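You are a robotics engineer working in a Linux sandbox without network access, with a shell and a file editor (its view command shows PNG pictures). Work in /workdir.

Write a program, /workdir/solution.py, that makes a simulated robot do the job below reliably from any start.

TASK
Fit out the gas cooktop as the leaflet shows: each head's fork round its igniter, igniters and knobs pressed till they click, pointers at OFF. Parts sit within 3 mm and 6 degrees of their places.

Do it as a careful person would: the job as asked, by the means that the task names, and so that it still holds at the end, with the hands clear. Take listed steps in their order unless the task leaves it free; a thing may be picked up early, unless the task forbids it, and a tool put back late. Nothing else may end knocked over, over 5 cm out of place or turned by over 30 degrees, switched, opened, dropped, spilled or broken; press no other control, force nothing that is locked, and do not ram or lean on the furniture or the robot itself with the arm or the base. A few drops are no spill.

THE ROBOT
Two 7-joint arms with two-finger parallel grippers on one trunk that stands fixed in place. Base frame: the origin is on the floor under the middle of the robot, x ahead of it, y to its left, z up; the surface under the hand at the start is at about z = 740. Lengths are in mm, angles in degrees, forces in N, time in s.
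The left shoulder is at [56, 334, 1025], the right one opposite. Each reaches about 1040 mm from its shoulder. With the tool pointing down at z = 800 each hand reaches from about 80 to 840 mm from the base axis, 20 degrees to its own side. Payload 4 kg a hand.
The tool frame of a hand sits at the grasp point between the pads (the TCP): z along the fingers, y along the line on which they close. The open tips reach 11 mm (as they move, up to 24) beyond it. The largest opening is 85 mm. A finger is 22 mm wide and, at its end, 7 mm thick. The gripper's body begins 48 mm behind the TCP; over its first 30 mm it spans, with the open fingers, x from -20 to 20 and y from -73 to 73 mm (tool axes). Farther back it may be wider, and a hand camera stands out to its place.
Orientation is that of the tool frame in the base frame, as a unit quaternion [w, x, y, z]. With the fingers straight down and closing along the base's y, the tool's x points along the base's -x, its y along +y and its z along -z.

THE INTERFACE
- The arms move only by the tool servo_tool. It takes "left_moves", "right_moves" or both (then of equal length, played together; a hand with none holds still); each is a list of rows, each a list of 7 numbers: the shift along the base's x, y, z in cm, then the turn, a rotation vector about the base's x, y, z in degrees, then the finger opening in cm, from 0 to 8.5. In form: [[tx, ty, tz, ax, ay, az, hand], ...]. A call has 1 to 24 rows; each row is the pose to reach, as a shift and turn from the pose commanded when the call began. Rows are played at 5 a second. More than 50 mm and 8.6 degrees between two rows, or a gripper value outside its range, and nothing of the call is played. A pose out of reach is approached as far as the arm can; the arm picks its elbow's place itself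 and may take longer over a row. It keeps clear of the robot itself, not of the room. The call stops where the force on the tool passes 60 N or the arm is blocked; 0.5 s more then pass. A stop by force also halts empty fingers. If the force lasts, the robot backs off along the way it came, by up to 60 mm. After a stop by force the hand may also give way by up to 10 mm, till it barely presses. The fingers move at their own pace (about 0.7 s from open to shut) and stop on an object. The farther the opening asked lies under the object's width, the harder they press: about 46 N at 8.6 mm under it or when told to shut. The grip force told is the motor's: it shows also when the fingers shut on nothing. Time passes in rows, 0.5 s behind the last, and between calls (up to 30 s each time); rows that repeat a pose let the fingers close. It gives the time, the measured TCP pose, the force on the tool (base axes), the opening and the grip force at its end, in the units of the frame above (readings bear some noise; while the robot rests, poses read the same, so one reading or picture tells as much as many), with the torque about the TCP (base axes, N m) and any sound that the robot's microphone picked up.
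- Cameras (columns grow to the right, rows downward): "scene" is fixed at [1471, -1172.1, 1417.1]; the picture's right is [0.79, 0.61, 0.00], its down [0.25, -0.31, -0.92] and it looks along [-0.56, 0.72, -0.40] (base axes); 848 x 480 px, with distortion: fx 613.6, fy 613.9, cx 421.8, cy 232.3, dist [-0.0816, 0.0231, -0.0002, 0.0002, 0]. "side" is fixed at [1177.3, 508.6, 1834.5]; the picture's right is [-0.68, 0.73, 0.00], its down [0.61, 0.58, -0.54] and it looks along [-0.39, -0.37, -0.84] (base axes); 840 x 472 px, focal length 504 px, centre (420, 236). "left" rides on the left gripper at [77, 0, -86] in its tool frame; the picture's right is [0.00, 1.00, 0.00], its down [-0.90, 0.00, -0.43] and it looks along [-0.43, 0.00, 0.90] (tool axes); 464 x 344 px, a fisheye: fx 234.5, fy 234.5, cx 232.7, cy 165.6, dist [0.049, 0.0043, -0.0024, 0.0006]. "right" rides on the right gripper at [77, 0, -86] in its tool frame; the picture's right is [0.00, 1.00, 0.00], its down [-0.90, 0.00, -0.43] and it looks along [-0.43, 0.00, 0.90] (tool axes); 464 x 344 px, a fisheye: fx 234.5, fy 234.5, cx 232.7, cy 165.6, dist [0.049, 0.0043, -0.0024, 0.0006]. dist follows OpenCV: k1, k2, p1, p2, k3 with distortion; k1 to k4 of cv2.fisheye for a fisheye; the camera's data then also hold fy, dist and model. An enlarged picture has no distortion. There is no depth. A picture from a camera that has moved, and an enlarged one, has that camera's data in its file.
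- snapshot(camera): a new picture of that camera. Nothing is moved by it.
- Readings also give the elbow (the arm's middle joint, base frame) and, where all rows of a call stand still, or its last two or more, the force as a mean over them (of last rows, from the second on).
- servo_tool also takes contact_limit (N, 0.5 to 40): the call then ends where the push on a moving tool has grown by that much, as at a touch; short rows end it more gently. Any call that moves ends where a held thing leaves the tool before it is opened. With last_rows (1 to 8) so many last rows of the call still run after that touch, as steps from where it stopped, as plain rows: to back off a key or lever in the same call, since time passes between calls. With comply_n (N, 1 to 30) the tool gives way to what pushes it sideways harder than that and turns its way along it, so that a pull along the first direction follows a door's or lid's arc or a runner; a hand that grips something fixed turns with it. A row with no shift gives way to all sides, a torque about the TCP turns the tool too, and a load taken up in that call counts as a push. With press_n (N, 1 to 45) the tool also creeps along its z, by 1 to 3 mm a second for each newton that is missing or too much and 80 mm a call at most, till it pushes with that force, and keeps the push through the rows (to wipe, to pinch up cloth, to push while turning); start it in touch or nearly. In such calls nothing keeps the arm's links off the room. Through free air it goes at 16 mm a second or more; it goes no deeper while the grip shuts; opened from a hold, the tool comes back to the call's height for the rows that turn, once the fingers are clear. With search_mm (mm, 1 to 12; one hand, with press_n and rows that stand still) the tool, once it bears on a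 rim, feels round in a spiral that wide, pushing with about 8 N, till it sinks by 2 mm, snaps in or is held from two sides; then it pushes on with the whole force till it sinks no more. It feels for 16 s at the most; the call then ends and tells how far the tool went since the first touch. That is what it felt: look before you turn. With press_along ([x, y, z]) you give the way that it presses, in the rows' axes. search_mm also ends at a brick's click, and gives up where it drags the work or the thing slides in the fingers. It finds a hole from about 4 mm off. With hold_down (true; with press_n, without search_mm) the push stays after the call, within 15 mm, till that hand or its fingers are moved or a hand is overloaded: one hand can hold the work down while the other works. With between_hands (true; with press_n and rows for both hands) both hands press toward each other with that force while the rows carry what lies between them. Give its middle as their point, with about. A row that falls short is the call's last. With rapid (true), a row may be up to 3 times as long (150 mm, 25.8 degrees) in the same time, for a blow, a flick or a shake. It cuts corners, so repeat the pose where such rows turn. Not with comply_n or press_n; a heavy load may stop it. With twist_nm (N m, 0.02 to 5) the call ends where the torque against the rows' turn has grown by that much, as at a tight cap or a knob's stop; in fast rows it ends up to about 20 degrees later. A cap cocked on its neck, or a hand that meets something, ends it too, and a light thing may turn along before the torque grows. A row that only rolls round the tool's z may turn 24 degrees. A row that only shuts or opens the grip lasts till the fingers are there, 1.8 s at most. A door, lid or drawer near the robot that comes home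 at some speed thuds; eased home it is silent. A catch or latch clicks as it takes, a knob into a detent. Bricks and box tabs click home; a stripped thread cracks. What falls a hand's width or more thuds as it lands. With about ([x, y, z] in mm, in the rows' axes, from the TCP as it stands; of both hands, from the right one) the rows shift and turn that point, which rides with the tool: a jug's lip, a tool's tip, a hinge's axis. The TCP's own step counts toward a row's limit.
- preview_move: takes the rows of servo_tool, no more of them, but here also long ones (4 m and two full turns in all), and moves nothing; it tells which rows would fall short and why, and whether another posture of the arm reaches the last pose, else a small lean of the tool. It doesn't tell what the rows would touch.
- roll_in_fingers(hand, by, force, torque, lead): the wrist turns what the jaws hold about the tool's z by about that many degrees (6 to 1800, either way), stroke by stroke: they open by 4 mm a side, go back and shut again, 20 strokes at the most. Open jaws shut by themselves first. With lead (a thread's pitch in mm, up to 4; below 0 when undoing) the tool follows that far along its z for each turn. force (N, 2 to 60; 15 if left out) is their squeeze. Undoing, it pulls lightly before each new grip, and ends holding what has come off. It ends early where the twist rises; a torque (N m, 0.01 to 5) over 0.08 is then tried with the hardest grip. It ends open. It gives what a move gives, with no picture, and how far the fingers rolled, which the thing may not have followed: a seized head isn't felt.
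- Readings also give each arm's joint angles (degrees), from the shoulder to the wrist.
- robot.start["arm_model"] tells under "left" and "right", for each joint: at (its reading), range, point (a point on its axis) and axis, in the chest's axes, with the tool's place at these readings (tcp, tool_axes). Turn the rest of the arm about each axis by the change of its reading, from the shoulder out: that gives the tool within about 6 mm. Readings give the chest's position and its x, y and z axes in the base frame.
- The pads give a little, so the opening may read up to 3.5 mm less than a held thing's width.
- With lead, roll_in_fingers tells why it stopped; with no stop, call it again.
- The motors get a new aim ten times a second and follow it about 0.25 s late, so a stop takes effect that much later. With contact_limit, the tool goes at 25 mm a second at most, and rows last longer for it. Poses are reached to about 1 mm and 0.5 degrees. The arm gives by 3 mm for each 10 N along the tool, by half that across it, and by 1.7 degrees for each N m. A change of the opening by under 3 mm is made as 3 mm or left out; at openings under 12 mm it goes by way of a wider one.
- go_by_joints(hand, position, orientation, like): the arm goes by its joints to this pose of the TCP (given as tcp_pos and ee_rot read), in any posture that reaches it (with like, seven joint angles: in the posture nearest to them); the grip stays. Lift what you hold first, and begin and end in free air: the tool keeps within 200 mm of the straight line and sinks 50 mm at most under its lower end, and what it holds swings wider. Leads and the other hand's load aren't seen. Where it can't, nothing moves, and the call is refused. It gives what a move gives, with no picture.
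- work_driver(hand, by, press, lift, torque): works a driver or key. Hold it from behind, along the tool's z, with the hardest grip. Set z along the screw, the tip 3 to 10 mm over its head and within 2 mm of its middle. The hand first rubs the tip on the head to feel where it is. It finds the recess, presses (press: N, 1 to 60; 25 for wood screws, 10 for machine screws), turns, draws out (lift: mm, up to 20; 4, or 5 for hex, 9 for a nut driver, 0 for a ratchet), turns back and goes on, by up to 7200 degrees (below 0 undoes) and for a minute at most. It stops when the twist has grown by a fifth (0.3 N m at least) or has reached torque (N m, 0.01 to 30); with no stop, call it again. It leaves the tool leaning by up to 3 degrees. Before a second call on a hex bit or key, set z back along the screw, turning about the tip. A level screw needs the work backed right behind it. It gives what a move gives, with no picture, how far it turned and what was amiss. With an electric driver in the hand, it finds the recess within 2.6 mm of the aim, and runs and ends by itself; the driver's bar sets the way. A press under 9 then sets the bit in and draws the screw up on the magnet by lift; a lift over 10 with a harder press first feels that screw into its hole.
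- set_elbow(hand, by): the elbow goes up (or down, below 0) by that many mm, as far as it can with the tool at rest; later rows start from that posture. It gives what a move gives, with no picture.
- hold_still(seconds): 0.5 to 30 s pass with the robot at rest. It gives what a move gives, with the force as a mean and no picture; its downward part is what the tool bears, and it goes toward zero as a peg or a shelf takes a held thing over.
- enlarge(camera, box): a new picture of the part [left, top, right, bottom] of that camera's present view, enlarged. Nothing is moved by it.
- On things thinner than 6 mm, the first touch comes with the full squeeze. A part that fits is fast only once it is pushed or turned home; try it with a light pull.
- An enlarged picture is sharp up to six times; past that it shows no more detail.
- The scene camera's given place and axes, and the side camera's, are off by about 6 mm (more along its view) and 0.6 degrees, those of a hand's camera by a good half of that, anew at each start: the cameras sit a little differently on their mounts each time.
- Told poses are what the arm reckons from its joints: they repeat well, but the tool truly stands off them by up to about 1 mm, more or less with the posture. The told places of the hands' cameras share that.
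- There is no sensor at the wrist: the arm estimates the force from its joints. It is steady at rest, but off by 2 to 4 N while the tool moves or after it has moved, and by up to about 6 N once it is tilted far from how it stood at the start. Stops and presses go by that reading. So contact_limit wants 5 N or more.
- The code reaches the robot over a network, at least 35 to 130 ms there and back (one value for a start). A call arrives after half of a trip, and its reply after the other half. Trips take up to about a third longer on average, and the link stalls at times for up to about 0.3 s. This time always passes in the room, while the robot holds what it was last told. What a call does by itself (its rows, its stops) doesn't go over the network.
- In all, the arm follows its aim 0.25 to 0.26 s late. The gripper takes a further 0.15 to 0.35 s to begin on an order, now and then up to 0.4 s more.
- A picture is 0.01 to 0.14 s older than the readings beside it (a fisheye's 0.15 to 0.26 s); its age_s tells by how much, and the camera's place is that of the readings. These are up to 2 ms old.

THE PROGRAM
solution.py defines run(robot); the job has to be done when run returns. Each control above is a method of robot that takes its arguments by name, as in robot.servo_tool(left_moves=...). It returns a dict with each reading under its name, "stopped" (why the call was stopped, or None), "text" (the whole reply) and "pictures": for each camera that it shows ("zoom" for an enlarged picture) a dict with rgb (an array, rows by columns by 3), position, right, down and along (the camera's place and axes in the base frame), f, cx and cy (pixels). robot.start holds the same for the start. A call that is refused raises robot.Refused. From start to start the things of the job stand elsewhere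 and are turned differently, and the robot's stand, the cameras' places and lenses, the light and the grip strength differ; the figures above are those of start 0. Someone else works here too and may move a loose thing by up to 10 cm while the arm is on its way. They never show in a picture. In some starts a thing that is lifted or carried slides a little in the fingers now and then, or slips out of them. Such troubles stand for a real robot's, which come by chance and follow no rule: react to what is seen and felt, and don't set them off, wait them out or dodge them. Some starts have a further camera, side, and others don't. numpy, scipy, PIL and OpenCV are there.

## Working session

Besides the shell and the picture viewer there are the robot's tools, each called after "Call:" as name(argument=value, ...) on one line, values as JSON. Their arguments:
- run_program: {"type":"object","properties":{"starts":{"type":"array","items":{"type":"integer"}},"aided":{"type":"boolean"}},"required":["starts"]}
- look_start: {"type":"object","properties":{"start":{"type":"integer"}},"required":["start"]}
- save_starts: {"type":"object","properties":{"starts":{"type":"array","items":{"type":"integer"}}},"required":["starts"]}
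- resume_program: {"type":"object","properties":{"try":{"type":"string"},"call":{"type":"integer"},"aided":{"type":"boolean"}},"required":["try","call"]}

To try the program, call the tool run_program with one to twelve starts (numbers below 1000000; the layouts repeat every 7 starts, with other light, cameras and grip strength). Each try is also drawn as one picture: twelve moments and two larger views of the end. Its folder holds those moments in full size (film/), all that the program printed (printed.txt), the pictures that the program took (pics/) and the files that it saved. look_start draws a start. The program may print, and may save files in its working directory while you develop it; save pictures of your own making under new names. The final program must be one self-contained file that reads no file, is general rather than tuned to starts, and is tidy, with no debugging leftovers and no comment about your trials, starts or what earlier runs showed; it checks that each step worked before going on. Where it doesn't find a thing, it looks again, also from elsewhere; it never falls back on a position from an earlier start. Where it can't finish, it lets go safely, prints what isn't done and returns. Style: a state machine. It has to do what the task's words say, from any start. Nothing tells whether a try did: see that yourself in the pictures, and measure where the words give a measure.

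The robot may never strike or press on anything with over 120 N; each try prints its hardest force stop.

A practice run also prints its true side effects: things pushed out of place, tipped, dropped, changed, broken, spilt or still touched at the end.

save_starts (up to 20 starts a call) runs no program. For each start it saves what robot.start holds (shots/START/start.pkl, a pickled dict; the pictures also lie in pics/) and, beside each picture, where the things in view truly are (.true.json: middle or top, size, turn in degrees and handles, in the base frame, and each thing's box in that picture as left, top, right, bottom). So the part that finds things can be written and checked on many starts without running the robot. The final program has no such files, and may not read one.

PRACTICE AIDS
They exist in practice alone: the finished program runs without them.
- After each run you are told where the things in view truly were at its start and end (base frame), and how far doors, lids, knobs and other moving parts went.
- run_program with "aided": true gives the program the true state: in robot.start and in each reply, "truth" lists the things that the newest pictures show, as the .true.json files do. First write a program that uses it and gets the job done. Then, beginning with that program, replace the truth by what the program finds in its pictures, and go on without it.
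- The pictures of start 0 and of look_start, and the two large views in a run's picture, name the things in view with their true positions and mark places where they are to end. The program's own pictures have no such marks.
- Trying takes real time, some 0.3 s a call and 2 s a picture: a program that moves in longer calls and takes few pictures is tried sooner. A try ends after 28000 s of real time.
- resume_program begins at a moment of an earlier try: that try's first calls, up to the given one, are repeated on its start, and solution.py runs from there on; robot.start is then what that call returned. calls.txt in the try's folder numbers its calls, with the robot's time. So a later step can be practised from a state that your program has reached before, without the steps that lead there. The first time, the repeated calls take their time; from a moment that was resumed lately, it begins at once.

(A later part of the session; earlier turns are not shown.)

```bash
cd /workdir && ls && wc -l src/* && cat build.sh ed.py && cat src/6_job*
```

```text
__pycache__
build.sh
dev.py
dr.py
dropbuild.sh
ed.py
ex.sh
exp
g.sh
geo.py
hook.py
lib0.py
mont.py
mv.sh
odd.sh
old
p.py
pics
runs
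shots
sm.sh
solution.py
src
st1.py
start0
t.py
t1.py
t10.py
t11.py
t12.py
t2.py
t20.py
t21.py
t22.py
t23.py
t24.py
t25.py
t3.py
t30.py
t31.py
t32.py
t33.py
t34.py
t35.py
t36.py
t37.py
t38.py
t39.py
t4.py
t40.py
t41.py
t42.py
t43.py
t44.py
t45.py
t46.py
t5.py
t6.py
t7.py
t8.py
t9.py
tr.py
truth.py
v
vw.py
  259 src/1_geometry.py
  244 src/2_shapes.py
  318 src/3_vision.py
  197 src/4_arms.py
  235 src/5_planner.py
  579 src/6_job.py
 1832 total
#!/bin/bash
cd /workdir; cat src/[1-9]*.py > solution.py; if [ "$1" != final ]; then cat hook.py >> solution.py; fi; python3 -m py_compile solution.py && wc -l solution.py
def sub(f,a,b,cnt=1):
    f={'1':'src/1_geometry.py','2':'src/2_shapes.py','3':'src/3_vision.py','4':'src/4_arms.py','5':'src/5_planner.py','6':'src/6_job.py'}.get(f,f)
    s=open(f).read(); assert a in s,(f,a); open(f,'w').write(s.replace(a,b,cnt))
def between(f,a,b,new):
    f={'1':'src/1_geometry.py','2':'src/2_shapes.py','3':'src/3_vision.py','4':'src/4_arms.py','5':'src/5_planner.py','6':'src/6_job.py'}.get(f,f)
    s=open(f).read(); i=s.index(a); j=s.index(b,i); open(f,'w').write(s[:i]+new+s[j:])
# ---------------------------------------------------------------- the job

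WIDE = [92, 0, 372, 280]
RELAY_SPOTS = [(-55, -62, 0), (-120, -70, 0), (20, -130, 0), (150, 10, 0), (-180, -70, 0),     # in the cooktop's frame
               *itertools.product((-550, -440, -330, 330, 440, 550), (-120, -40, 60, 160), [-PLATE])]
SEARCH_SPOTS = np.array([*itertools.product((510.0, 690, 870, 330), range(-540, 541, 180))])
MOST_TRIES = 12
MOST_REFUSALS = 10


class Seat:
    """Where a part belongs, in the cooktop's frame.

    entry: how far over that pose the part begins to engage; under: the seat of the part that carries it."""

    def __init__(self, name, shape, pose, entry, under=None, clicks=False):
        self.name, self.shape, self.pose, self.entry, self.under = name, shape, pose, entry, under
        self.clicks, self.part = clicks, None


def leaflet_steps():
    """The seats, step by step as the leaflet orders them."""
    igniters, heads, caps, knobs, grates = {}, {}, {}, {}, {}
    for (size, (x, y, r)), spindle in zip(BURNERS.items(), SPINDLES):
        igniters[size] = Seat(size + ' igniter', IGNITER, level(x, y + r + 12, 1.5), 8, clicks=True)
        heads[size] = Seat(size + ' head', HEADS[size], level(x, y, 8), 27)
        caps[size] = Seat(size + ' cap', CAPS[size], level(x, y, 15), 5, heads[size])
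        knobs[size] = Seat(size + ' knob', KNOB, level(*spindle, 5.5), 13, clicks=True)
        grates[size] = Seat(size + ' grate', GRATE, level(x, y, 0), 5)
    x, y, _ = BURNERS['large']
    flame_ring = Seat('flame ring', FLAME_RING, level(x, y, 14.3), 5, heads['large'])
    caps['large'] = Seat('large cap', CAPS['large'], level(x, y, 23.2), 5, flame_ring)
    wok_ring = Seat('wok ring', WOK_RING, level(x, y, 45.7), 6.3, grates['large'])
    return [list(step) for step in (igniters.values(), heads.values(), [flame_ring], caps.values(),
                                    knobs.values(), grates.values(), [wok_ring])]


class Move:
    """One part's way into a seat: by which arm and grasp, and turned by how much from the seat's pose.

    A move with a stroke has no seat: the finger tips only draw the part aside."""

    def __init__(self, cost, part, seat, arm, grasp, turn=0, stroke=None):
        self.cost, self.part, self.seat, self.arm, self.grasp, self.turn = cost, part, seat, arm, grasp, turn
        self.origin, self.held, self.pushes, self.stroke = part.pose, inverse(grasp), [25, 35, 45], stroke


class Job:
    """The state machine: each state is a method that returns the next one."""

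    def __init__(self, robot):
        self.cooktop, self.leaflet, self.rack = Thing(COOKTOP, None), Thing(LEAFLET, None), Thing(RACK, None)
        self.arms = [Arm(robot, name, [Thing(POSTS, frame()), self.leaflet]) for name in ('left', 'right')]
        self.robot, self.steps = robot, leaflet_steps()
        self.seats = [seat for step in self.steps for seat in step]
        self.parts = [Thing(seat.shape, None) for seat in self.seats]
        self.tries = {part: 0 for part in self.parts}
        self.grasps = {shape: Grasps(shape) for shape in {seat.shape for seat in self.seats}}
        self.table, self.move = Thing(TABLE, level(0, 0, 740)), None
        self.unsearched = {part: list(SEARCH_SPOTS) for part in self.parts}

    def run(self):
        state, refusals = self.set_up, 0
        while state:
            try:
                state = state()
            except self.robot.Refused as refusal:
                refusals += 1
                if state == self.finish or refusals > MOST_REFUSALS:
                    print('The robot refused to go on:', refusal)
                    state = self.report
                elif self.move and self.holding():
                    state = self.put_back
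                else:
                    state = self.hunt if self.leaflet.pose is not None else self.finish

    # ------------------------------------------------------------ what is known

    def things(self, without=None):
        everything = [self.table, self.cooktop, self.leaflet, self.rack, *self.parts]
        return [thing for thing in everything if thing.pose is not None and thing is not without]

    def near(self, thing, reach=200):
        return [other for other in self.things(thing)
                if other.shape in (TABLE, COOKTOP, LEAFLET) or apart(other.pose, thing.pose) < reach]

    def over_table(self, height):
        return self.table.pose[2, 3] + height

    def ground(self, point):
        """The point on the plate or on the table that is under another."""
        inside = np.abs(apply(inverse(self.cooktop.pose), (*point[:2], 0))[:2]).max() < 200
        return np.r_[point[:2], self.over_table(PLATE * inside)]

    def rested(self, part):
        """A part as the planning takes it: not sunk into the plate or the table by an error of sight."""
        lowest = apply(part.pose, part.shape.hull)[:, 2].min()
        surface = self.over_table(PLATE * (lowest > self.over_table(PLATE - 5)))
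        return Thing(part.shape, raised(part.pose, max(surface - lowest, 0)))

    def forget(self, part):
        """Give up a part's place; it is to be searched for from there outward."""
        last = part.shape.middle(part.pose)[:2]
        spots = sorted(SEARCH_SPOTS, key=lambda spot: np.linalg.norm(spot - last))
        part.pose, self.unsearched[part] = None, [last, *spots]

    def seated(self):
        return [seat.part for seat in self.seats if seat.part]

    def loose(self):
        return [part for part in self.parts if part not in self.seated()]

    def at_hand(self):
        return [part for part in self.loose() if part.pose is not None and self.tries[part] < MOST_TRIES]

    def place(self, seat, turn=0):
        origin = frame(seat.pose[:3, 3])
        return upright(self.cooktop.pose @ origin) @ inverse(origin) @ seat.pose @ level(0, 0, 0, turn)

    def goal(self):
        """The tool pose that puts the held part into its seat, leaning toward the middle of what carries it."""
        move = self.move
        place = self.place(move.seat, move.turn)
        if move.seat.under:
            place[:2, 3] += 0.65 * (move.seat.under.part.pose - place)[:2, 3]
        return place @ inverse(move.held)

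    # ------------------------------------------------------------ moving

    def home(self, arm):
        return tool_pose((540, arm.side * 430, self.over_table(320)), 0, 10)

    def park(self, arm):
        """Send an arm home, and restore its posture if that has drifted."""
        if not self.go(arm, self.home(arm)) or np.abs(arm.joints - READY_JOINTS).max() > 15:
            arm.unfold(self.home(arm))

    def travel(self, arm, pose, load=None):
        """Take the hand to a pose over everything in the way, once the other hand has made room."""
        other = self.arms[arm is self.arms[0]]
        if other.pose[1, 3] * other.side < 400 or other.pose[2, 3] < self.over_table(280):
            self.park(other)
        return self.go(arm, pose, load)

    def go(self, arm, pose, load=None):
        cloud = hand_cloud(max(arm.width, arm.opening) - PLAY)
        if load:
            cloud = np.vstack([cloud, apply(self.move.held, load.shape.cloud(8))])
        for _ in range(2):
            way = route(arm, pose, cloud, self.things(load))
            if way and arm.follow(way, 35 if load else 48):
                return True
            if load and not self.holding():
                return False
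            if not way:
                break
        arm.snags.append(pose)
        return False

    def set_down(self, pose, slack):
        """Lower the held part till it touches, and help it in if that is more than `slack` too high."""
        arm = self.move.arm
        arm.feel(raised(pose, -1.5), 2.5)
        for remedy in (lambda: arm.press(8), arm.probe):
            if self.holding() and arm.pose[2, 3] - pose[2, 3] > slack:
                remedy()

    def holding(self):
        arm = self.move.arm
        return arm.opening == 0 and abs(arm.width - self.move.part.shape.width) < 4

    # ------------------------------------------------------------ seeing

    def close_up(self, arm, thing):
        return arm.look(thing.shape.middle(thing.pose), max(thing.shape.size + 10, 22))

    def look_round(self, spots, radius, distance, count):
        """The arm that looked, and for each of the spots its pictures of a ball there, from several sides."""
        arm, poses = plan_views(np.mean(spots, 0), distance, count, self.arms, self.things())
        arm.opening, views = 85.0, [[] for _ in spots]
        for pose in poses:
            self.travel(arm, pose)
            views = [earlier + arm.look(spot, radius) for earlier, spot in zip(views, spots)]
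        return arm, views

    def sight(self, thing, views, reach, turn):
        """Refit a thing that is known within `reach` mm and `turn` degrees.

        Returns how well it matches, or 0 if it is not there."""
        before, others = thing.pose, self.near(thing)
        turn = turn if thing.shape.symmetry > 5 and lean_of(before) < 25 else 0
        choose(thing, views, around(thing.pose, reach, 1), 0.6, others)
        choose(thing, views, around(thing.pose, 0, 1, turn, 1), 0.4, others)
        quality = fit(thing, views, (2, 2, 1, 0.01, 0.01, 3 if turn else 0.01), others)
        if quality > (0.55 if lean_of(before) < 25 else 0.4):
            return quality
        thing.pose = before
        return 0

    def recognise(self, arm, thing):
        """Whether a thing is at about its pose, and fits there better than the others of its kind."""
        shape, pose = thing.shape, thing.pose
        views, turn = self.close_up(arm, thing), 4 if shape in (GRATE, RACK) else shape.symmetry / 2
        quality = self.sight(thing, views, 4, turn)
        return (quality > (0.75 if shape is RACK else 0) and self.share_in_view(views[0], thing) > 0.5
                and (not shape.dark or views[0].brightness(thing) < 0.55)
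                and all(self.sight(Thing(rival, pose), views, 7, 180) < quality for rival in rivals(shape)))

    def inspect(self, part, spot):
        """Look closely for a part that lies anyhow at a spot; True if it is there."""
        shape, others = part.shape, self.things(part)
        _, (views,) = self.look_round([spot], shape.size + 28, max(190, 2.2 * shape.size), 3)
        if len(views) < 2:
            return False
        found = find_anyhow(shape, views, spot[:2], 22, spot[2] + spread(24, 6), 2 if shape is GRATE else 0.8, others)
        trials = [settle(Thing(shape, pose), views, others) for _, pose in best_few(shape, found, others, 20, 3, 12)]
        trials = [trial for trial in trials if could_rest(trial, others, 4) and convincing(trial, views, others)]
        if not trials:
            return False
        best = max(trials, key=lambda trial: agreement(trial, views, others))
        kin = [best] + [settle(Thing(rival, best.pose), views, others) for rival in rivals(shape)]
        if max(kin, key=lambda trial: agreement(trial, views, others)) is best:
            part.pose = best.pose
        return part.pose is not None

    def see_held(self):
        """Refit the part between the pads, where it may have slid; True if it is there."""
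        move, arm, part = self.move, self.move.arm, self.move.part
        part.pose = arm.pose @ move.held
        if not self.holding():
            return False
        views = self.close_up(arm, part)
        part.pose = arm.pose @ move.held
        pads = level(*apply(arm.pose, (0, 0, tip_reach(arm.width) - 8)), heading_of(arm.pose))
        slides = [pads @ frame((x, 0, z)) @ inverse(pads) for x in spread(3, 0.5) for z in spread(8, 1)]
        choose(part, views, np.array(slides) @ part.pose, 0.25)
        if part.shape.symmetry == 360:
            choose(part, views, around(part.pose, 0, 1, 12, 1), 0.3)
        quality = fit(part, views, (1, 0.4, 1.5, 1, 2, 2), axes=pads, windows=(0.9, 0.6))
        move.held = inverse(arm.pose) @ part.pose
        return quality > (0.45 if move.seat in self.seats else 0.3)

    def see_seat(self, arm, seat):
        """Refit the cooktop from what lies round a seat, and the part that carries the seat."""
        spot, before = self.place(seat)[:3, 3], self.cooktop.pose
        views = arm.look(spot, 130) + (arm.look(spot, seat.shape.size + 22) if seat.shape.size < 50 else [])
        others = self.things(self.cooktop)
        choose(self.cooktop, views, around(before, 3, 0.75), 0.5, others)
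        if fit(self.cooktop, views, (1.5, 1.5, 1.5, 0.1, 0.1, 0.3), others, frame(spot)) < 0.45:
            self.cooktop.pose = before
            return False
        for part in self.seated():
            part.pose = self.cooktop.pose @ inverse(before) @ part.pose
        base = seat.under and seat.under.part
        return not base or fit(base, views, (1, 1, 0.5, 0.1, 0.1, 1), self.things(base)) > 0.4

    def verify(self, arm, view):
        """Refit the loose parts that a wide view shows, and forget those that are not where they were."""
        for part in self.loose():
            if part.pose is None or unit(view.eye - part.pose[:3, 3])[2] < 0.8 or self.share_in_view(view, part) < 0.8:
                continue
            if not self.sight(part, [view], 2, 2) and not self.sight(part, self.close_up(arm, part), 4, 6):
                self.forget(part)

    def scan(self, arm):
        """Look for the things whose place is not known among those that stand on the table in view."""
        view, z = arm.picture(WIDE), self.over_table(0)
        self.verify(arm, view)
        reach = 0.85 * (view.eye[2] - z)
        centre = view.eye + view.camera[:3, 2] * (z - view.eye[2]) / view.camera[2, 2]
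        plan = Plan([view], centre[:2] - reach, centre[:2] + reach, 1.5)
< truncated lines 353-375 >
...er is not self.rack))

    # ------------------------------------------------------------ choosing

    def free_spots(self, part):
        """The relay spots with room for a part, as seats, the nearest first."""
        spots = [Seat('relay', part.shape, level(*position), 0) for position in RELAY_SPOTS]
        footprints = apply(np.array([self.place(spot) for spot in spots]), part.shape.cloud(8)) + [0, 0, 3]
        spots = [spot for spot, room in zip(spots, clearance(footprints, self.things(part))) if room > 8]
        return sorted(spots, key=lambda spot: apart(self.place(spot), part.pose))

    def is_covered(self, part):
        """Whether a part lies so far under the plate's edge that it can't be lifted."""
        return clearance(apply(part.pose, part.shape.hull)[None] + [0, 0, 5], [self.cooktop])[0] < -4

    def best_move(self, part, seat):
        """The cheapest move that brings a part into a seat, if need be by way of a relay spot."""
        grasps, others = self.grasps[part.shape], self.things(part)
        turns = np.arange(part.shape.turns) * 360 / part.shape.turns
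        pick = grasps.costs(self.arms, self.rested(part).pose, self.near(part, 400))
        if lean_of(part.pose) > 25 or self.is_covered(part):
            pick += np.inf
        place = grasps.costs(self.arms, self.place(seat), others)

        def move(cost, to, turn, index):
            return Move(cost, part, to, self.arms[index[0]], grasps.poses[index[1], index[2]], turn)

        costs, indices = pairings(pick, place)
        costs[(turns % part.shape.symmetry != 0) & (seat in self.seats)] = np.inf
        best = np.argmin(costs + np.abs(wrap(turns)) * 1e-4)
        moves = [move(costs[best], seat, turns[best], indices[best])]
        awkward = costs[best] > 4 and np.isfinite(pick.min()) and seat in self.seats
        for spot in self.free_spots(part)[:8] if awkward else []:
            if apart(self.place(spot), part.pose) > 20:
                there = grasps.costs(self.arms, self.place(spot), others)
                (first, indices), (second, _) = pairings(pick, there), pairings(there, place)
                fits = (turns[:, None] + turns) % part.shape.symmetry == 0
                total = first + np.where(fits, second, np.inf).min(1) + 4
                moves.append(move(total.min(), spot, turns[total.argmin()], indices[total.argmin()]))
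        return min(moves, key=lambda move: move.cost)

    def rescue(self, part):
        """A move for a part that can't go to a seat from where it lies: to a free spot, or else just aside."""
        others, spots = self.things(part), [self.place(spot) for spot in self.free_spots(part)[:7]]
        grasps = self.grasps[part.shape].poses[np.isfinite(self.grasps[part.shape].own)]
        if part.shape.bands:
            holds = Holds(self.rested(part), self.arms, others)
            grasps = holds.as_it_lies() if holds.lean > 25 else grasps
            plan = spots and not self.is_covered(part) and plan_righting(holds, spots)
            if plan:
                cost, arm, grasp, end = plan
                return Move(cost, part, Seat('relay', part.shape, inverse(self.cooktop.pose) @ end, 0), arm, grasp)
        for move in self.clearings(part):
            if np.isfinite(move.cost):
                return move
        plan = plan_drag(self.rested(part), grasps, self.arms, others)
        if plan:
            cost, arm, tool, stroke = plan
            return Move(cost, part, None, arm, inverse(part.pose) @ tool, stroke=stroke)

    def clearings(self, part):
        """Moves that take the loose parts close beside a part away; the big ones stay off the plate."""
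        outline = apply(part.pose, part.shape.hull)[None] - [0, 0, 30]
        for other in self.at_hand():
            if other is not part and clearance(outline, [other])[0] < 18:
                yield from (self.best_move(other, spot) for spot in self.free_spots(other)
                            if apart(self.place(spot), part.pose) > 90 + other.shape.size
                            and (other.shape.size < 50 or spot.pose[2, 3] < 0))

    # ------------------------------------------------------------ states

    def set_up(self):
        for arm in self.arms:
            if not any(arm.unfold(self.home(arm)) for _ in range(3)):
                return self.report
            if not arm.calibrate():
                arm.follow([shifted(self.home(arm), (60, arm.side * 60, -60))])
                arm.calibrate()
        return self.find_cooktop

    def find_cooktop(self):
        beside, above = [arm.picture(WIDE) for arm in self.arms], []
        for x in (600, 680, 540):
            for arm in self.arms:
                self.travel(arm, tool_pose((x, arm.side * 90, self.over_table(300)), -20 * arm.side, 10))
                above.append(arm.picture(WIDE))
            plan = Plan(above, (350, -350), (1000, 350), 3)
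            self.cooktop.pose = plan.matches(COOKTOP, self.over_table(PLATE), np.arange(60, 120, 1.5), 1)[0][1]
            if fit(self.cooktop, above, (5, 5, 8, 0.01, 0.01, 2), windows=(5, 3, 2)) > 0.5:
                break
        else:
            return self.finish
        self.table.pose = level(0, 0, self.cooktop.pose[2, 3] - PLATE)
        poses = [self.cooktop.pose @ level(x, 280 + y, -PLATE, yaw)
                 for x in spread(180, 8) for y in spread(32, 8) for yaw in spread(9, 3)]
        choose_sheet(self.leaflet, beside + above, poses, [self.cooktop])
        return self.survey

    def survey(self):
        """Look over the table from one place after another, until every part's place is known."""
        places = [(540, 430, 10), (720, 430, 20)], [(400, 450, 5), (600, 260, 10), (780, 300, 25), (640, 560, 15)]
        for group, arm in itertools.product(places, self.arms[::-1]):
            for x, y, tilt in group:
                if any(thing.pose is None for thing in [*self.parts, self.rack]):
                    self.travel(arm, tool_pose((x, arm.side * y, self.over_table(320)), 0, tilt))
                    self.scan(arm)
        return self.hunt

    def hunt(self):
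        """Search the next spot for a missing part, which may lie in any attitude and on anything."""
        part = next((part for part in self.loose() if part.pose is None and self.unsearched[part]), None)
        if not part:
            return self.choose_move
        shape, last_seen = part.shape, len(self.unsearched[part]) > len(SEARCH_SPOTS)
        spot, found = self.ground(self.unsearched[part].pop(0)) + [0, 0, 10], []
        reach, step = (120, 2) if shape is GRATE else (60, 1.25)
        tiles = [spot + [*shift, 0] for shift in itertools.product({reach - 120, 120 - reach}, repeat=2)]
        arm, pictures = self.look_round(tiles, 95 + shape.size, 330, 2)
        self.verify(arm, arm.picture(WIDE))
        for tile, views in zip(tiles, pictures):
            if views:
                poses = find_anyhow(shape, views, tile[:2], reach, self.over_table(np.arange(5, 115, 9)), step,
                                    self.things())
                found += best_few(shape, poses, self.things(), 4, 25, 180)
        found.sort(key=lambda item: item[0] * (np.linalg.norm(shape.middle(item[1]) - spot) / 500 - 1))
        likely = [shape.middle(pose) for _, pose in best_few(shape, found, self.things(), 3 + last_seen, 25, 180)]
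        any(self.inspect(part, place) for place in likely + [spot] * last_seen)
        return self.hunt

    def lose(self, part):
        self.forget(part)
        return self.hunt

    def choose_move(self):
        """Take the next step of the leaflet: go on with the part last handled, or else with the one best at hand."""
        step = next(([s for s in step if not s.part] for step in self.steps if not all(s.part for s in step)), [])
        last, moves = self.move and self.move.part, []
        for shape in {seat.shape: None for seat in step}:
            parts = [part for part in self.at_hand() if part.shape is shape]
            options = [[self.best_move(part, seat) for part in parts] for seat in step if seat.shape is shape]
            pairs = linear_sum_assignment([[min(move.cost, 99) for move in row] for row in options])
            moves += [options[row][column] for row, column in zip(*pairs)]
        moves.sort(key=lambda move: (not (move.part is last and (move.cost < 99 or lean_of(last.pose) > 4)), move.cost))
        for move in moves:
            self.move = move if np.isfinite(move.cost) else self.rescue(move.part)
            if self.move:
                self.tries[self.move.part] += 1
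                return self.approach if self.move.seat else self.drag
        return self.finish

    def drag(self):
        move, arm, part = self.move, self.move.arm, self.move.part
        pose, arm.opening = part.pose @ move.grasp, TIPS
        if self.travel(arm, raised(pose, 40)) and arm.lower(pose, [16, 7]) and not arm.feel(raised(pose, -6), 2, 6):
            arm.stroke(move.stroke)
            part.pose = shifted(part.pose, move.stroke)
        arm.snags.append(pose)
        arm.follow([raised(arm.pose, 12)], 4)
        arm.follow([raised(arm.pose, LOOK)])
        return self.lose(part)

    def approach(self):
        move, arm, part = self.move, self.move.arm, self.move.part
        arm.opening = min(part.shape.width + PLAY, 85)
        if not self.travel(arm, raised(part.pose @ move.grasp, LOOK)):
            self.park(arm)
            return self.choose_move
        if not self.sight(part, self.close_up(arm, part), 5, 180 if part.shape.symmetry == 360 else 12):
            arm.snags.append(arm.pose)
            return self.lose(part)
        return self.grasp if alike(part.pose, move.origin, 5, 6) else self.choose_move

    def grasp(self):
        move, arm, part = self.move, self.move.arm, self.move.part
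        move.origin, pose = part.pose, part.pose @ move.grasp
        tips = apply(pose, self.grasps[part.shape].cloud)[:, 2].min()
        top = apply(part.pose, part.shape.hull)[:, 2].max() - tips
        if arm.lower(pose, [top + 14, top + 4]) and arm.feel(pose, 5):
            arm.grip(0)
            move.held = inverse(arm.pose) @ part.pose
            move.held[1, 3] = inverse(move.grasp)[1, 3]
            if self.holding() and arm.follow([raised(pose, 20)], 6) and self.see_held():
                return self.carry
        arm.snags.append(pose)
        return self.put_back

    def put_back(self):
        """Set whatever is still held down where it came from, and look for the part anew."""
        move, arm, part = self.move, self.move.arm, self.move.part
        pose = move.origin @ inverse(move.held)
        if self.holding() and self.travel(arm, raised(pose, 30), part) and arm.lower(pose, [19, 11]):
            self.set_down(pose, 4)
            part.pose = move.origin
        arm.grip(part.shape.width + PLAY)
        arm.follow([raised(arm.pose, LOOK)])
        return self.lose(part)

    def carry(self):
        """Bring the part near its seat, to where the camera sees the seat beyond it."""
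        move, arm, part, seat = self.move, self.move.arm, self.move.part, self.move.seat
        heading = np.radians(heading_of(self.goal()))
        back = part.shape.width / 2 + 14 if seat.entry and part.shape.size < 50 else 0
        pose = shifted(self.goal(), (-back * np.cos(heading), -back * np.sin(heading), seat.entry + 30))
        arrived = self.travel(arm, pose, part)
        if not (self.see_held() and arrived):
            return self.put_back
        if seat.entry:
            self.see_seat(arm, seat)
        return self.align

    def align(self):
        move, arm, entry = self.move, self.move.arm, self.move.seat.entry
        for _ in range(3):
            goal = self.goal()
            arrived = (arm.follow([raised(goal, max(arm.pose[2, 3] - goal[2, 3], entry + 22))], 20)
                       and arm.lower(goal, [entry + 13, entry + 5]))
            if not (self.see_held() and arrived):
                return self.put_back
            if np.linalg.norm((self.goal() - goal)[:3, 3] * [1, 1, 0.3]) < 1:
                break
        return self.seat_part

    def seat_part(self):
        arm, seat = self.move.arm, self.move.seat
        arm.clicked = False
        self.set_down(self.goal(), 3.5 if seat.clicks else 2.5 if seat.entry else np.inf)
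        if seat.clicks and self.holding() and not arm.clicked:
            arm.press(0.55 * arm.squeeze)
        return self.release

    def release(self):
        arm, part = self.move.arm, self.move.part
        part.pose = arm.pose @ self.move.held
        arm.grip(part.shape.width + PLAY)
        arm.follow([raised(arm.pose, 30), raised(arm.pose, LOOK)], 25)
        return self.check

    def check(self):
        move, arm, part, seat = self.move, self.move.arm, self.move.part, self.move.seat
        views, others, place = self.close_up(arm, part), self.near(part), self.place(seat, move.turn)
        trials = [Thing(part.shape, part.pose), part]
        choose(part, views, [*around(part.pose, 2, 0.5), *around(place, 2, 0.5)], 0.3, others)
        qualities = [fit(trial, views, (1, 1, 1, 1.5, 1.5, 2), others, windows=(0.9, 0.6)) for trial in trials]
        part.pose = trials[np.argmax(qualities)].pose
        if max(qualities) < 0.4:
            return self.lose(part)
        off = inverse(place) @ part.pose
        if lean_of(part.pose) < 3:
            part.pose = upright(part.pose)
        snapped = seat.clicks and arm.clicked
        misfit = max(apart(place, part.pose) / 2.2, abs(off[2, 3]) / 3, lean_of(off) / 4)
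        if misfit < (2 if snapped else 1) and (part.shape.symmetry == 5 or abs(yaw_of(off)) < 4):
            if snapped or not seat.clicks:
                seat.part, part.pose = part, place if snapped else part.pose
            elif move.pushes:
                return self.push_home
        return self.choose_move

    def push_home(self):
        """Press a part that has not clicked yet with the finger tips, which can push harder than the grip."""
        move, arm, part = self.move, self.move.arm, self.move.part
        arm.grip(TIPS)
        pose = self.goal()
        top = apply(part.pose, (0, 0, part.shape.top[1]))
        pose = shifted(pose, top - apply(pose, (-10, 0, tip_reach(TIPS))))
        arm.lower(pose, [16, 7])
        arm.feel(raised(pose, -2), 2.5)
        while move.pushes and not arm.clicked:
            arm.press(move.pushes.pop(0))
        arm.follow([raised(pose, 20)], 25)
        arm.opening = part.shape.width + PLAY
        arm.follow([raised(self.goal(), LOOK)], 25)
        return self.check

    def finish(self):
        for arm in self.arms:
            self.travel(arm, self.home(arm))
        return self.report

    def report(self):
        undone = [seat.name for seat in self.seats if not seat.part]
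        print('Not done: ' + ', '.join(undone) if undone else 'The cooktop is fitted out.')


def run(robot):
    Job(robot).run()
```

```bash
cd /workdir && sed -n 268,300p src/6_job.py; cat src/3_vision.py
```

```text
        self.verify(arm, view)
        reach = 0.85 * (view.eye[2] - z)
        centre = view.eye + view.camera[:3, 2] * (z - view.eye[2]) / view.camera[2, 2]
        plan = Plan([view], centre[:2] - reach, centre[:2] + reach, 1.5)
        for shape in (GRATE, WOK_RING, RACK, *HEADS.values(), FLAME_RING, *CAPS.values(), KNOB, IGNITER):
            lost = [thing for thing in [*self.parts, self.rack] if thing.shape is shape and thing.pose is None]
            for pose in self.candidates(plan, shape, z, len(lost) + 3) if lost else []:
                thing = Thing(shape, pose)
                if lost and self.is_free(thing) and self.recognise(arm, thing):
                    lost.pop().pose = thing.pose

    def candidates(self, plan, shape, z, count):
        yaws = np.arange(0, shape.symmetry, 3) if shape in (GRATE, RACK) else [90]
        poses = [pose for score, pose in plan.matches(shape, z, yaws, count) if score > 0.45]
        if shape is IGNITER and self.rack.pose is not None:
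            poses = [self.rack.pose @ level(x, 0, 6.5) for x in (-45, 0, 45)] + poses
        return poses

    def share_in_view(self, view, thing):
        return view.shows(apply(thing.pose, thing.shape.edges[:, :3]), self.near(thing)).mean()

    def is_free(self, thing):
        """Whether a thing could stand there, beside those that are known."""
        cloud = apply(thing.pose, np.vstack([thing.shape.cloud(8), [0, 0, 0]])) + [0, 0, 4]
        others = [other for other in self.near(thing, 260) if other not in (self.leaflet, self.table)]
        return (clearance(cloud[None], others)[0] > -3.5
                and all(apart(other.pose, thing.pose) > 15 for other in others if other is not self.rack))

    # ------------------------------------------------------------ choosing

    def free_spots(self, part):
        """The relay spots with room for a part, as seats, the nearest first."""
        spots = [Seat('relay', part.shape, level(*position), 0) for position in RELAY_SPOTS]
# ---------------------------------------------------------------- vision

def sample(image, pixels):
    """Bilinear samples at an array of pixels with two leading axes."""
    pixels = np.asarray(pixels, np.float32)
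    return cv2.remap(image, pixels[..., 0], pixels[..., 1], cv2.INTER_LINEAR, borderMode=cv2.BORDER_REPLICATE)


def edge_field(lab, soft):
    """Edge directions as doubled angles, so that polarity is lost; strong edges all count alike."""
    dx = cv2.Sobel(lab, cv2.CV_32F, 1, 0, scale=1 / 8)
    dy = cv2.Sobel(lab, cv2.CV_32F, 0, 1, scale=1 / 8)
    xx, yy, xy = (dx * dx).sum(2), (dy * dy).sum(2), (dx * dy).sum(2)
    return np.dstack([xx - yy, 2 * xy]) / (xx + yy + soft ** 2)[..., None]


def doubled(normals):
    return np.stack([normals[..., 0] ** 2 - normals[..., 1] ** 2, 2 * normals[..., 0] * normals[..., 1]], -1)


class View:
    """An enlarged picture (a pinhole image), the camera's pose and the hand that stands in its way."""

    def __init__(self, picture, camera, hand):
        self.rgb = np.asarray(picture['rgb'], np.float32) / 255
        self.lab = cv2.GaussianBlur(cv2.cvtColor(self.rgb, cv2.COLOR_RGB2Lab), (0, 0), 1.0)
        self.focal, self.centre = picture['f'], np.array([picture['cx'], picture['cy']]) - 0.5
        self.camera, self.eye, self.hand = camera, camera[:3, 3], hand

    def project(self, points):
        local = (points - self.eye) @ self.camera[:3, :3]
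        return local[..., :2] / np.maximum(local[..., 2:], 1e-3) * self.focal + self.centre

    def scale(self, points):
        """Pixels per mm at these points."""
        return self.focal / np.maximum((points - self.eye) @ self.camera[:3, 2], 1)

    def normals(self, points, directions):
        along = unit(self.project(points + directions * 0.1) - self.project(points))
        return np.stack([-along[..., 1], along[..., 0]], -1)

    def shows(self, points, others=(), margin=1.0):
        pixels = self.project(points)
        seen = ((pixels > 3) & (pixels < np.array(self.rgb.shape[1::-1]) - 4)).all(1)
        for thing in (self.hand, *others):
            if thing is not None and thing.shape is not TABLE and seen.any():
                seen[seen] = ~thing.hides(points[seen], self.eye, margin)
        return seen

    def edges(self, thing, others=()):
        """The edge points of a thing that this view shows, in the thing's frame."""
        edges = thing.shape.seen_from(apply(inverse(thing.pose), self.eye))
        return edges[self.shows(apply(thing.pose, edges[:, :3]), others)]

    def unexplained(self, things):
        """A mask of the picture that is 0 on what these things account for, and 1 elsewhere."""
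        mask = np.ones(self.rgb.shape[:2], np.float32)
        for thing in things:
            edges = np.vstack([self.edges(thing), self.edges(Thing(thing.shape.marks, thing.pose))])
            if len(edges):
                ends = np.stack([apply(thing.pose, edges[:, :3] + edges[:, 3:6] * along) for along in (-2.2, 2.2)], 1)
                cv2.polylines(mask, np.int32(self.project(ends).round()), False, 0,
                              int(2 * np.median(self.scale(ends))) + 1)
                if isinstance(thing.shape, Part) and thing.shape.size < 50:
                    outline = cv2.convexHull(np.int32(self.project(apply(thing.pose, thing.shape.hull)).round()))
                    cv2.fillConvexPoly(mask, outline, 0)
        return mask

    @functools.lru_cache(8)
    def field(self, blur):
        return cv2.GaussianBlur(edge_field(self.lab, 1.5), (0, 0), blur)

    def find_edges(self, pixels, normals, window):
        """Offset along each normal to the likeliest edge within `window` pixels, and its strength."""
        reach = int(np.ceil(window.max() * 2)) + 2
        steps = np.arange(-reach, reach + 1) / 2
        line = pixels[:, None] + normals[:, None] * steps[:, None]
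        along = normals[:, None, ::-1] * [1, -1]
        profile = sum(sample(self.lab, line + along * k) for k in (-1.5, 0, 1.5)) / 3
        slope = np.linalg.norm(profile[:, 2:] - profile[:, :-2], axis=2)
        before, peak, after, steps = slope[:, :-2], slope[:, 1:-1], slope[:, 2:], steps[2:-2]
        score = peak / (peak + 2) * np.exp(-(steps / window[:, None]) ** 2)
        score[(peak < before) | (peak < after) | (np.abs(steps) > window[:, None])] = 0
        best = np.arange(len(pixels)), score.argmax(1)
        bend = np.minimum(before[best] - 2 * peak[best] + after[best], -1e-6)
        offset = steps[best[1]] + np.clip((before[best] - after[best]) / bend / 4, -0.25, 0.25)
        return offset, peak[best] * (score[best] > 0)

    def brightness(self, thing):
        """The median brightness of a part's top, from 0 to 1."""
        radius, z = thing.shape.top
        angles = np.radians(np.arange(0, 360, 90 if thing.shape is GRATE else 30))
        points = apply(thing.pose, np.c_[radius * np.cos(angles), radius * np.sin(angles), z + 0 * angles])
        points = points[self.shows(points)]
        return np.median(sample(self.rgb, self.project(points)[None])[0].max(1)) if len(points) else 1.0


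def measure(thing, views, others, window):
    """For each edge point in view: where it is, how a shift moves it across the edge in the picture,
    how far off the edge was found (mm), the edge's strength and the size of a pixel (mm)."""
    rows = [np.zeros((0, 9))]
    for view in views:
        edges = view.edges(thing, others)
        if len(edges):
            points = apply(thing.pose, edges[:, :3])
            normals = view.normals(points, edges[:, 3:6] @ thing.pose[:3, :3].T)
            pixels, scale = view.project(points), view.scale(points)
            offset, strength = view.find_edges(pixels, normals, np.maximum(window * scale, 2))
            moves = [((view.project(points + axis * 0.1) - pixels) * normals).sum(1) * 10 for axis in np.eye(3)]
            rows.append(np.c_[points, np.transpose(moves / scale), offset / scale, strength, 1 / scale])
    return np.vstack(rows)


def fit(thing, views, sigma, others=(), axes=None, windows=(1.6, 1.0, 0.6)):
    """Pull a thing's edges onto those in the pictures and return the share of them that match.

    sigma: how well its pose is known along and about `axes` (its own place with base axes by default)."""
    axes = frame(thing.pose[:3, 3]) if axes is None else axes
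    start, change = inverse(axes) @ thing.pose, np.zeros(6)
    for window in windows:
        rows = measure(thing, views, others, window)
        if len(rows) < 8:
            return 0.0
        moves, (offset, strength, pixel) = rows[:, 3:6] @ axes[:3, :3], rows[:, 6:].T
        slopes = np.c_[moves, np.radians(np.cross(apply(inverse(axes), rows[:, :3]), moves))]
        noise = np.hypot(0.08, 0.35 * pixel)
        trust = (strength / (strength + 1.5)) ** 2 * min(1, 25 / len(rows)) / noise ** 2
        prior, step = np.asarray(sigma, float) ** -2, np.zeros(6)
        for _ in range(5):
            weight = trust / (1 + ((offset - slopes @ step) / np.maximum(window / 3, noise)) ** 2)
            normal = slopes.T @ (slopes * weight[:, None]) + np.diag(prior)
            step = np.linalg.solve(normal, slopes.T @ (weight * offset) - prior * change)
        change = change + step
        thing.pose = axes @ frame(change[:3], change[3:]) @ start
    return np.mean((strength > 0.8) & (np.abs(offset - slopes @ step) < np.hypot(0.3, 0.8 * pixel)))


def choose(thing, views, poses, blur, others=()):
    """Put the thing at that one of the poses where its edges run best along those in the pictures."""
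    poses, score = np.array(poses), 0
    for view in views:
        edges = view.edges(thing, others)
        edges = edges[::1 + len(edges) // 250]
        if len(edges):
            points = apply(poses, edges[:, :3])
            normals = view.normals(points, edges[:, 3:6] @ np.swapaxes(poses[:, :3, :3], 1, 2))
            width = blur * np.median(view.scale(points[0]))
            field = view.field(round(max(width, 0.5), 1))
            score = score + (sample(field, view.project(points)) * doubled(normals)).sum((1, 2))
    if np.any(score):
        moved = ((poses - thing.pose)[:, :3, 3] ** 2).sum(1)
        thing.pose = poses[np.argmax(score * (1 - 0.1 * np.sqrt(moved / max(moved.max(), 1))))]


def choose_sheet(thing, views, poses, others):
    """Put a sheet at that one of the poses where its edges best part white paper from the brown table."""
    poses, edges, score = np.array(poses), thing.shape.edges, 0
    for view in views:
        brown = np.clip(4 - 5 * view.rgb.min(2) / np.maximum(view.rgb.max(2), 0.1), 0, 1)
        inside, outside = (apply(poses, edges[:, :3] + edges[:, 6:9] * out) for out in (-5, 5))
        seen = view.shows(outside.reshape(-1, 3), others, 4).reshape(len(poses), -1)
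        score = score + (seen * (sample(brown, view.project(outside)) - sample(brown, view.project(inside)))).sum(1)
    thing.pose = poses[np.argmax(score)]


def spread(reach, step):
    return np.arange(-round(reach / step), round(reach / step) + 1) * step


def around(pose, reach, step, turn=0, turn_step=1):
    """Poses on a level grid about a pose."""
    turned = [pose @ level(0, 0, 0, yaw) for yaw in spread(turn, turn_step)]
    shifts = np.zeros((len(spread(reach, step)) ** 2, 1, 4, 4))
    shifts[:, 0, :2, 3] = list(itertools.product(spread(reach, step), repeat=2))
    return (np.array(turned) + shifts).reshape(-1, 4, 4)


class Plan:
    """The edges that some views show of a level rectangle, looked at from straight above,
    less those of the known things."""

    def __init__(self, views, low, high, step, known=()):
        self.views, self.masks, self.step, self.layers = views, [view.unexplained(known) for view in views], step, {}
        self.grid = np.dstack(np.meshgrid(np.arange(low[0], high[0], step), np.arange(low[1], high[1], step)))

    def layer(self, z):
        if z not in self.layers:
            points = np.dstack([self.grid, np.full(self.grid.shape[:2], z)])
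            field, total = 0, 1e-12
            for view, mask in zip(self.views, self.masks):
                coarse = points[::4, ::4]
                seen = view.shows(coarse.reshape(-1, 3)).reshape(coarse.shape[:2]).astype(np.float32)
                seen = cv2.resize(seen, points.shape[1::-1]) > 0.99
                weight = seen * unit(view.eye - points)[..., 2] ** 8
                shrink = self.step * np.median(view.scale(coarse))
                lab = cv2.GaussianBlur(view.lab, (0, 0), shrink / 2) if shrink > 2 else view.lab
                pixels = view.project(points)
                field = field + edge_field(sample(lab, pixels), 2.5) * (weight * sample(mask, pixels))[..., None]
                total = total + weight
            self.layers[z] = (field / total[..., None]).astype(np.float32)
        return self.layers[z]

    def matches(self, shape, z, yaws, count):
        """The best `count` places for a shape that stands at height z, as (score, pose)."""
        edges = shape.edges[shape.edges[:, 9] > 0]
        half = int(np.hypot(*edges[:, :2].T).max() / self.step) + 2
        scores = []
        for yaw in yaws:
            turn, score = level(0, 0, 0, yaw), 0
            for height in np.unique(edges[:, 2]):
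                rows = edges[edges[:, 2] == height]
                cells = np.round(apply(turn, rows[:, :3])[:, :2] / self.step).astype(int) + half
                kernel = np.zeros((2 * half + 1, 2 * half + 1, 2), np.float32)
                np.add.at(kernel, (cells[:, 1], cells[:, 0]), -doubled(apply(turn, rows[:, 3:6])))
                layer = self.layer(round(z + height))
                for k in range(2):
                    score = score + cv2.filter2D(layer[..., k], -1, kernel[..., k], borderType=cv2.BORDER_CONSTANT)
            scores.append(score / len(edges))
        best, which, found = np.max(scores, 0), np.argmax(scores, 0), []
        for _ in range(count):
            row, column = np.unravel_index(best.argmax(), best.shape)
            found.append((best[row, column], level(*self.grid[row, column], z, yaws[which[row, column]])))
            cv2.circle(best, (int(column), int(row)), max(half // 2, 6), -1, -1)
        return found



def attitudes(shape):
    """The ways a part may lie, as poses with its middle at the origin."""
    step, most, spins = (7, 28, np.arange(0, 90, 3)) if shape is GRATE else (10, 180, [0])
    return [level(0, 0, 0, toward) @ frame(turn=(0, lean, 0)) @ level(0, 0, -shape.height / 2, spin - toward)
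            for lean in np.arange(0, most + 1, step) for spin in spins
            for toward in np.linspace(0, 360, max(round(360 * np.sin(np.radians(lean)) / step), 1), endpoint=False)]


def likelihood(pose):
    """Parts seldom turn right over, and from below they look much like a part of their top."""
    return 1 - 0.2 * np.clip(lean_of(pose) / 45 - 2, 0, 1)


def find_anyhow(shape, views, centre, reach, heights, step, known):
    """Scores and poses, the best first, of a part in any attitude with its middle within `reach` of centre (x, y).

    The edges that it would show in each attitude are slid over plans of the views at each of the heights."""
    count, spectra = fft.next_fast_len(int(2 * (reach + shape.size + 8) / step)), []
    for view in views:
        plan = Plan([view], centre - count * step / 2, centre + (count - 1) * step / 2, step, known)
        spectra.append(fft.fft2([cv2.GaussianBlur(plan.layer(z), (0, 0), 0.8) @ np.complex64([1, 1j])
                                 for z in heights]))
    inside, found = np.abs(plan.grid - centre).max(2) <= reach, []
    for attitude in attitudes(shape):
        total, length = 0, 0
        for view, spectrum in zip(views, spectra):
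            eye = view.eye - [*centre, np.mean(heights)]
            edges = shape.seen_from(apply(inverse(attitude), eye))
            ends = [apply(attitude, edges[:, :3] + edges[:, 3:6] * along) for along in (0, 0.1)]
            points, ahead = [eye[:2] + (end - eye)[:, :2] * eye[2] / (eye[2] - end[:, 2:]) for end in ends]
            cells, kernel = np.round(points / step).astype(int), np.zeros((count, count), np.complex64)
            kernel[cells[:, 1], cells[:, 0]] = -doubled(unit(ahead - points)) @ [1, 1j]
            total, length = total + spectrum * fft.fft2(kernel).conj(), length + np.count_nonzero(kernel)
        for score, z in zip(fft.ifft2(total).real * inside / np.sqrt(length), heights):
            cell = np.unravel_index(score.argmax(), score.shape)
            found.append((score[cell] * likelihood(attitude), shifted(attitude, (*plan.grid[cell], z))))
    return sorted(found, key=lambda item: -item[0])[:600]


def could_rest(thing, others, slack):
    """Whether a part is within `slack` of resting on the other things, and not inside them."""
    points = apply(thing.pose, thing.shape.hull)
    lifted = points + [0, 0, slack]
    return (not any(other.hides(lifted, lifted + 0.01, -slack / 2).any() for other in others)
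            and any(other.hides(points, points - [0, 0, slack], 2).any() for other in others))


def best_few(shape, found, others, count, distance, angle):
    """The first of the scored poses in which a part could rest, and that differ by some distance or angle."""
    few = []
    for score, pose in found:
        if len(few) < count and all(
                np.linalg.norm((shape.middle(pose) - shape.middle(other)) * [1, 1, 0.4]) > distance
                or pose[:3, 2] @ other[:3, 2] < np.cos(np.radians(angle)) for _, other in few):
            few += [(score, pose)] if could_rest(Thing(shape, pose), others, 8) else []
    return few


def matching(thing, views, others):
    """For each edge point in view, whether the pictures have an edge there, and the level direction across it."""
    rows = measure(thing, views, others, 0.8)
    offset, strength, pixel = rows[:, 6:].T
    return (strength > 0.8) & (np.abs(offset) < np.hypot(0.3, 0.8 * pixel)), unit(rows[:, 3:5])


def agreement(thing, views, others):
    """How well and how plentifully the pictures bear out a thing's edges."""
    matches, _ = matching(thing, views, others)
    return matches.sum() ** 4 / max(len(matches), 1) ** 3 * likelihood(thing.pose)


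def convincing(thing, views, others):
    """Whether enough of a thing's edges show, in every direction and not just along some straight line."""
    matches, across = matching(thing, views, others)
    weights = (across @ np.transpose([level(0, 0, 0, yaw)[:2, 0] for yaw in range(0, 180, 15)])) ** 4
    return matches.sum() > 90 and matches.mean() > 0.6 and (matches @ weights > 0.4 * weights.sum(0)).all()


def settle(thing, views, others):
    """Fit a part in all six ways from a rough pose with any spin."""
    def refit(*windows):
        fit(thing, views, (3, 3, 5, 7, 7, 7), others, frame(thing.shape.middle(thing.pose)), windows)

    refit(2.5, 1.6, 1.0)
    if thing.shape.symmetry > 5 and thing.shape is not GRATE:
        spun = [Thing(thing.shape, thing.pose @ level(0, 0, 0, spin)) for spin in range(0, thing.shape.symmetry, 30)]
        for trial in spun:
            choose(trial, views, around(trial.pose, 0, 1, 16, 2), 0.5, others)
        thing.pose = max(spun, key=lambda trial: (could_rest(trial, others, 4), agreement(trial, views, others))).pose
    refit(1.4, 0.9, 0.6)
    return thing
```

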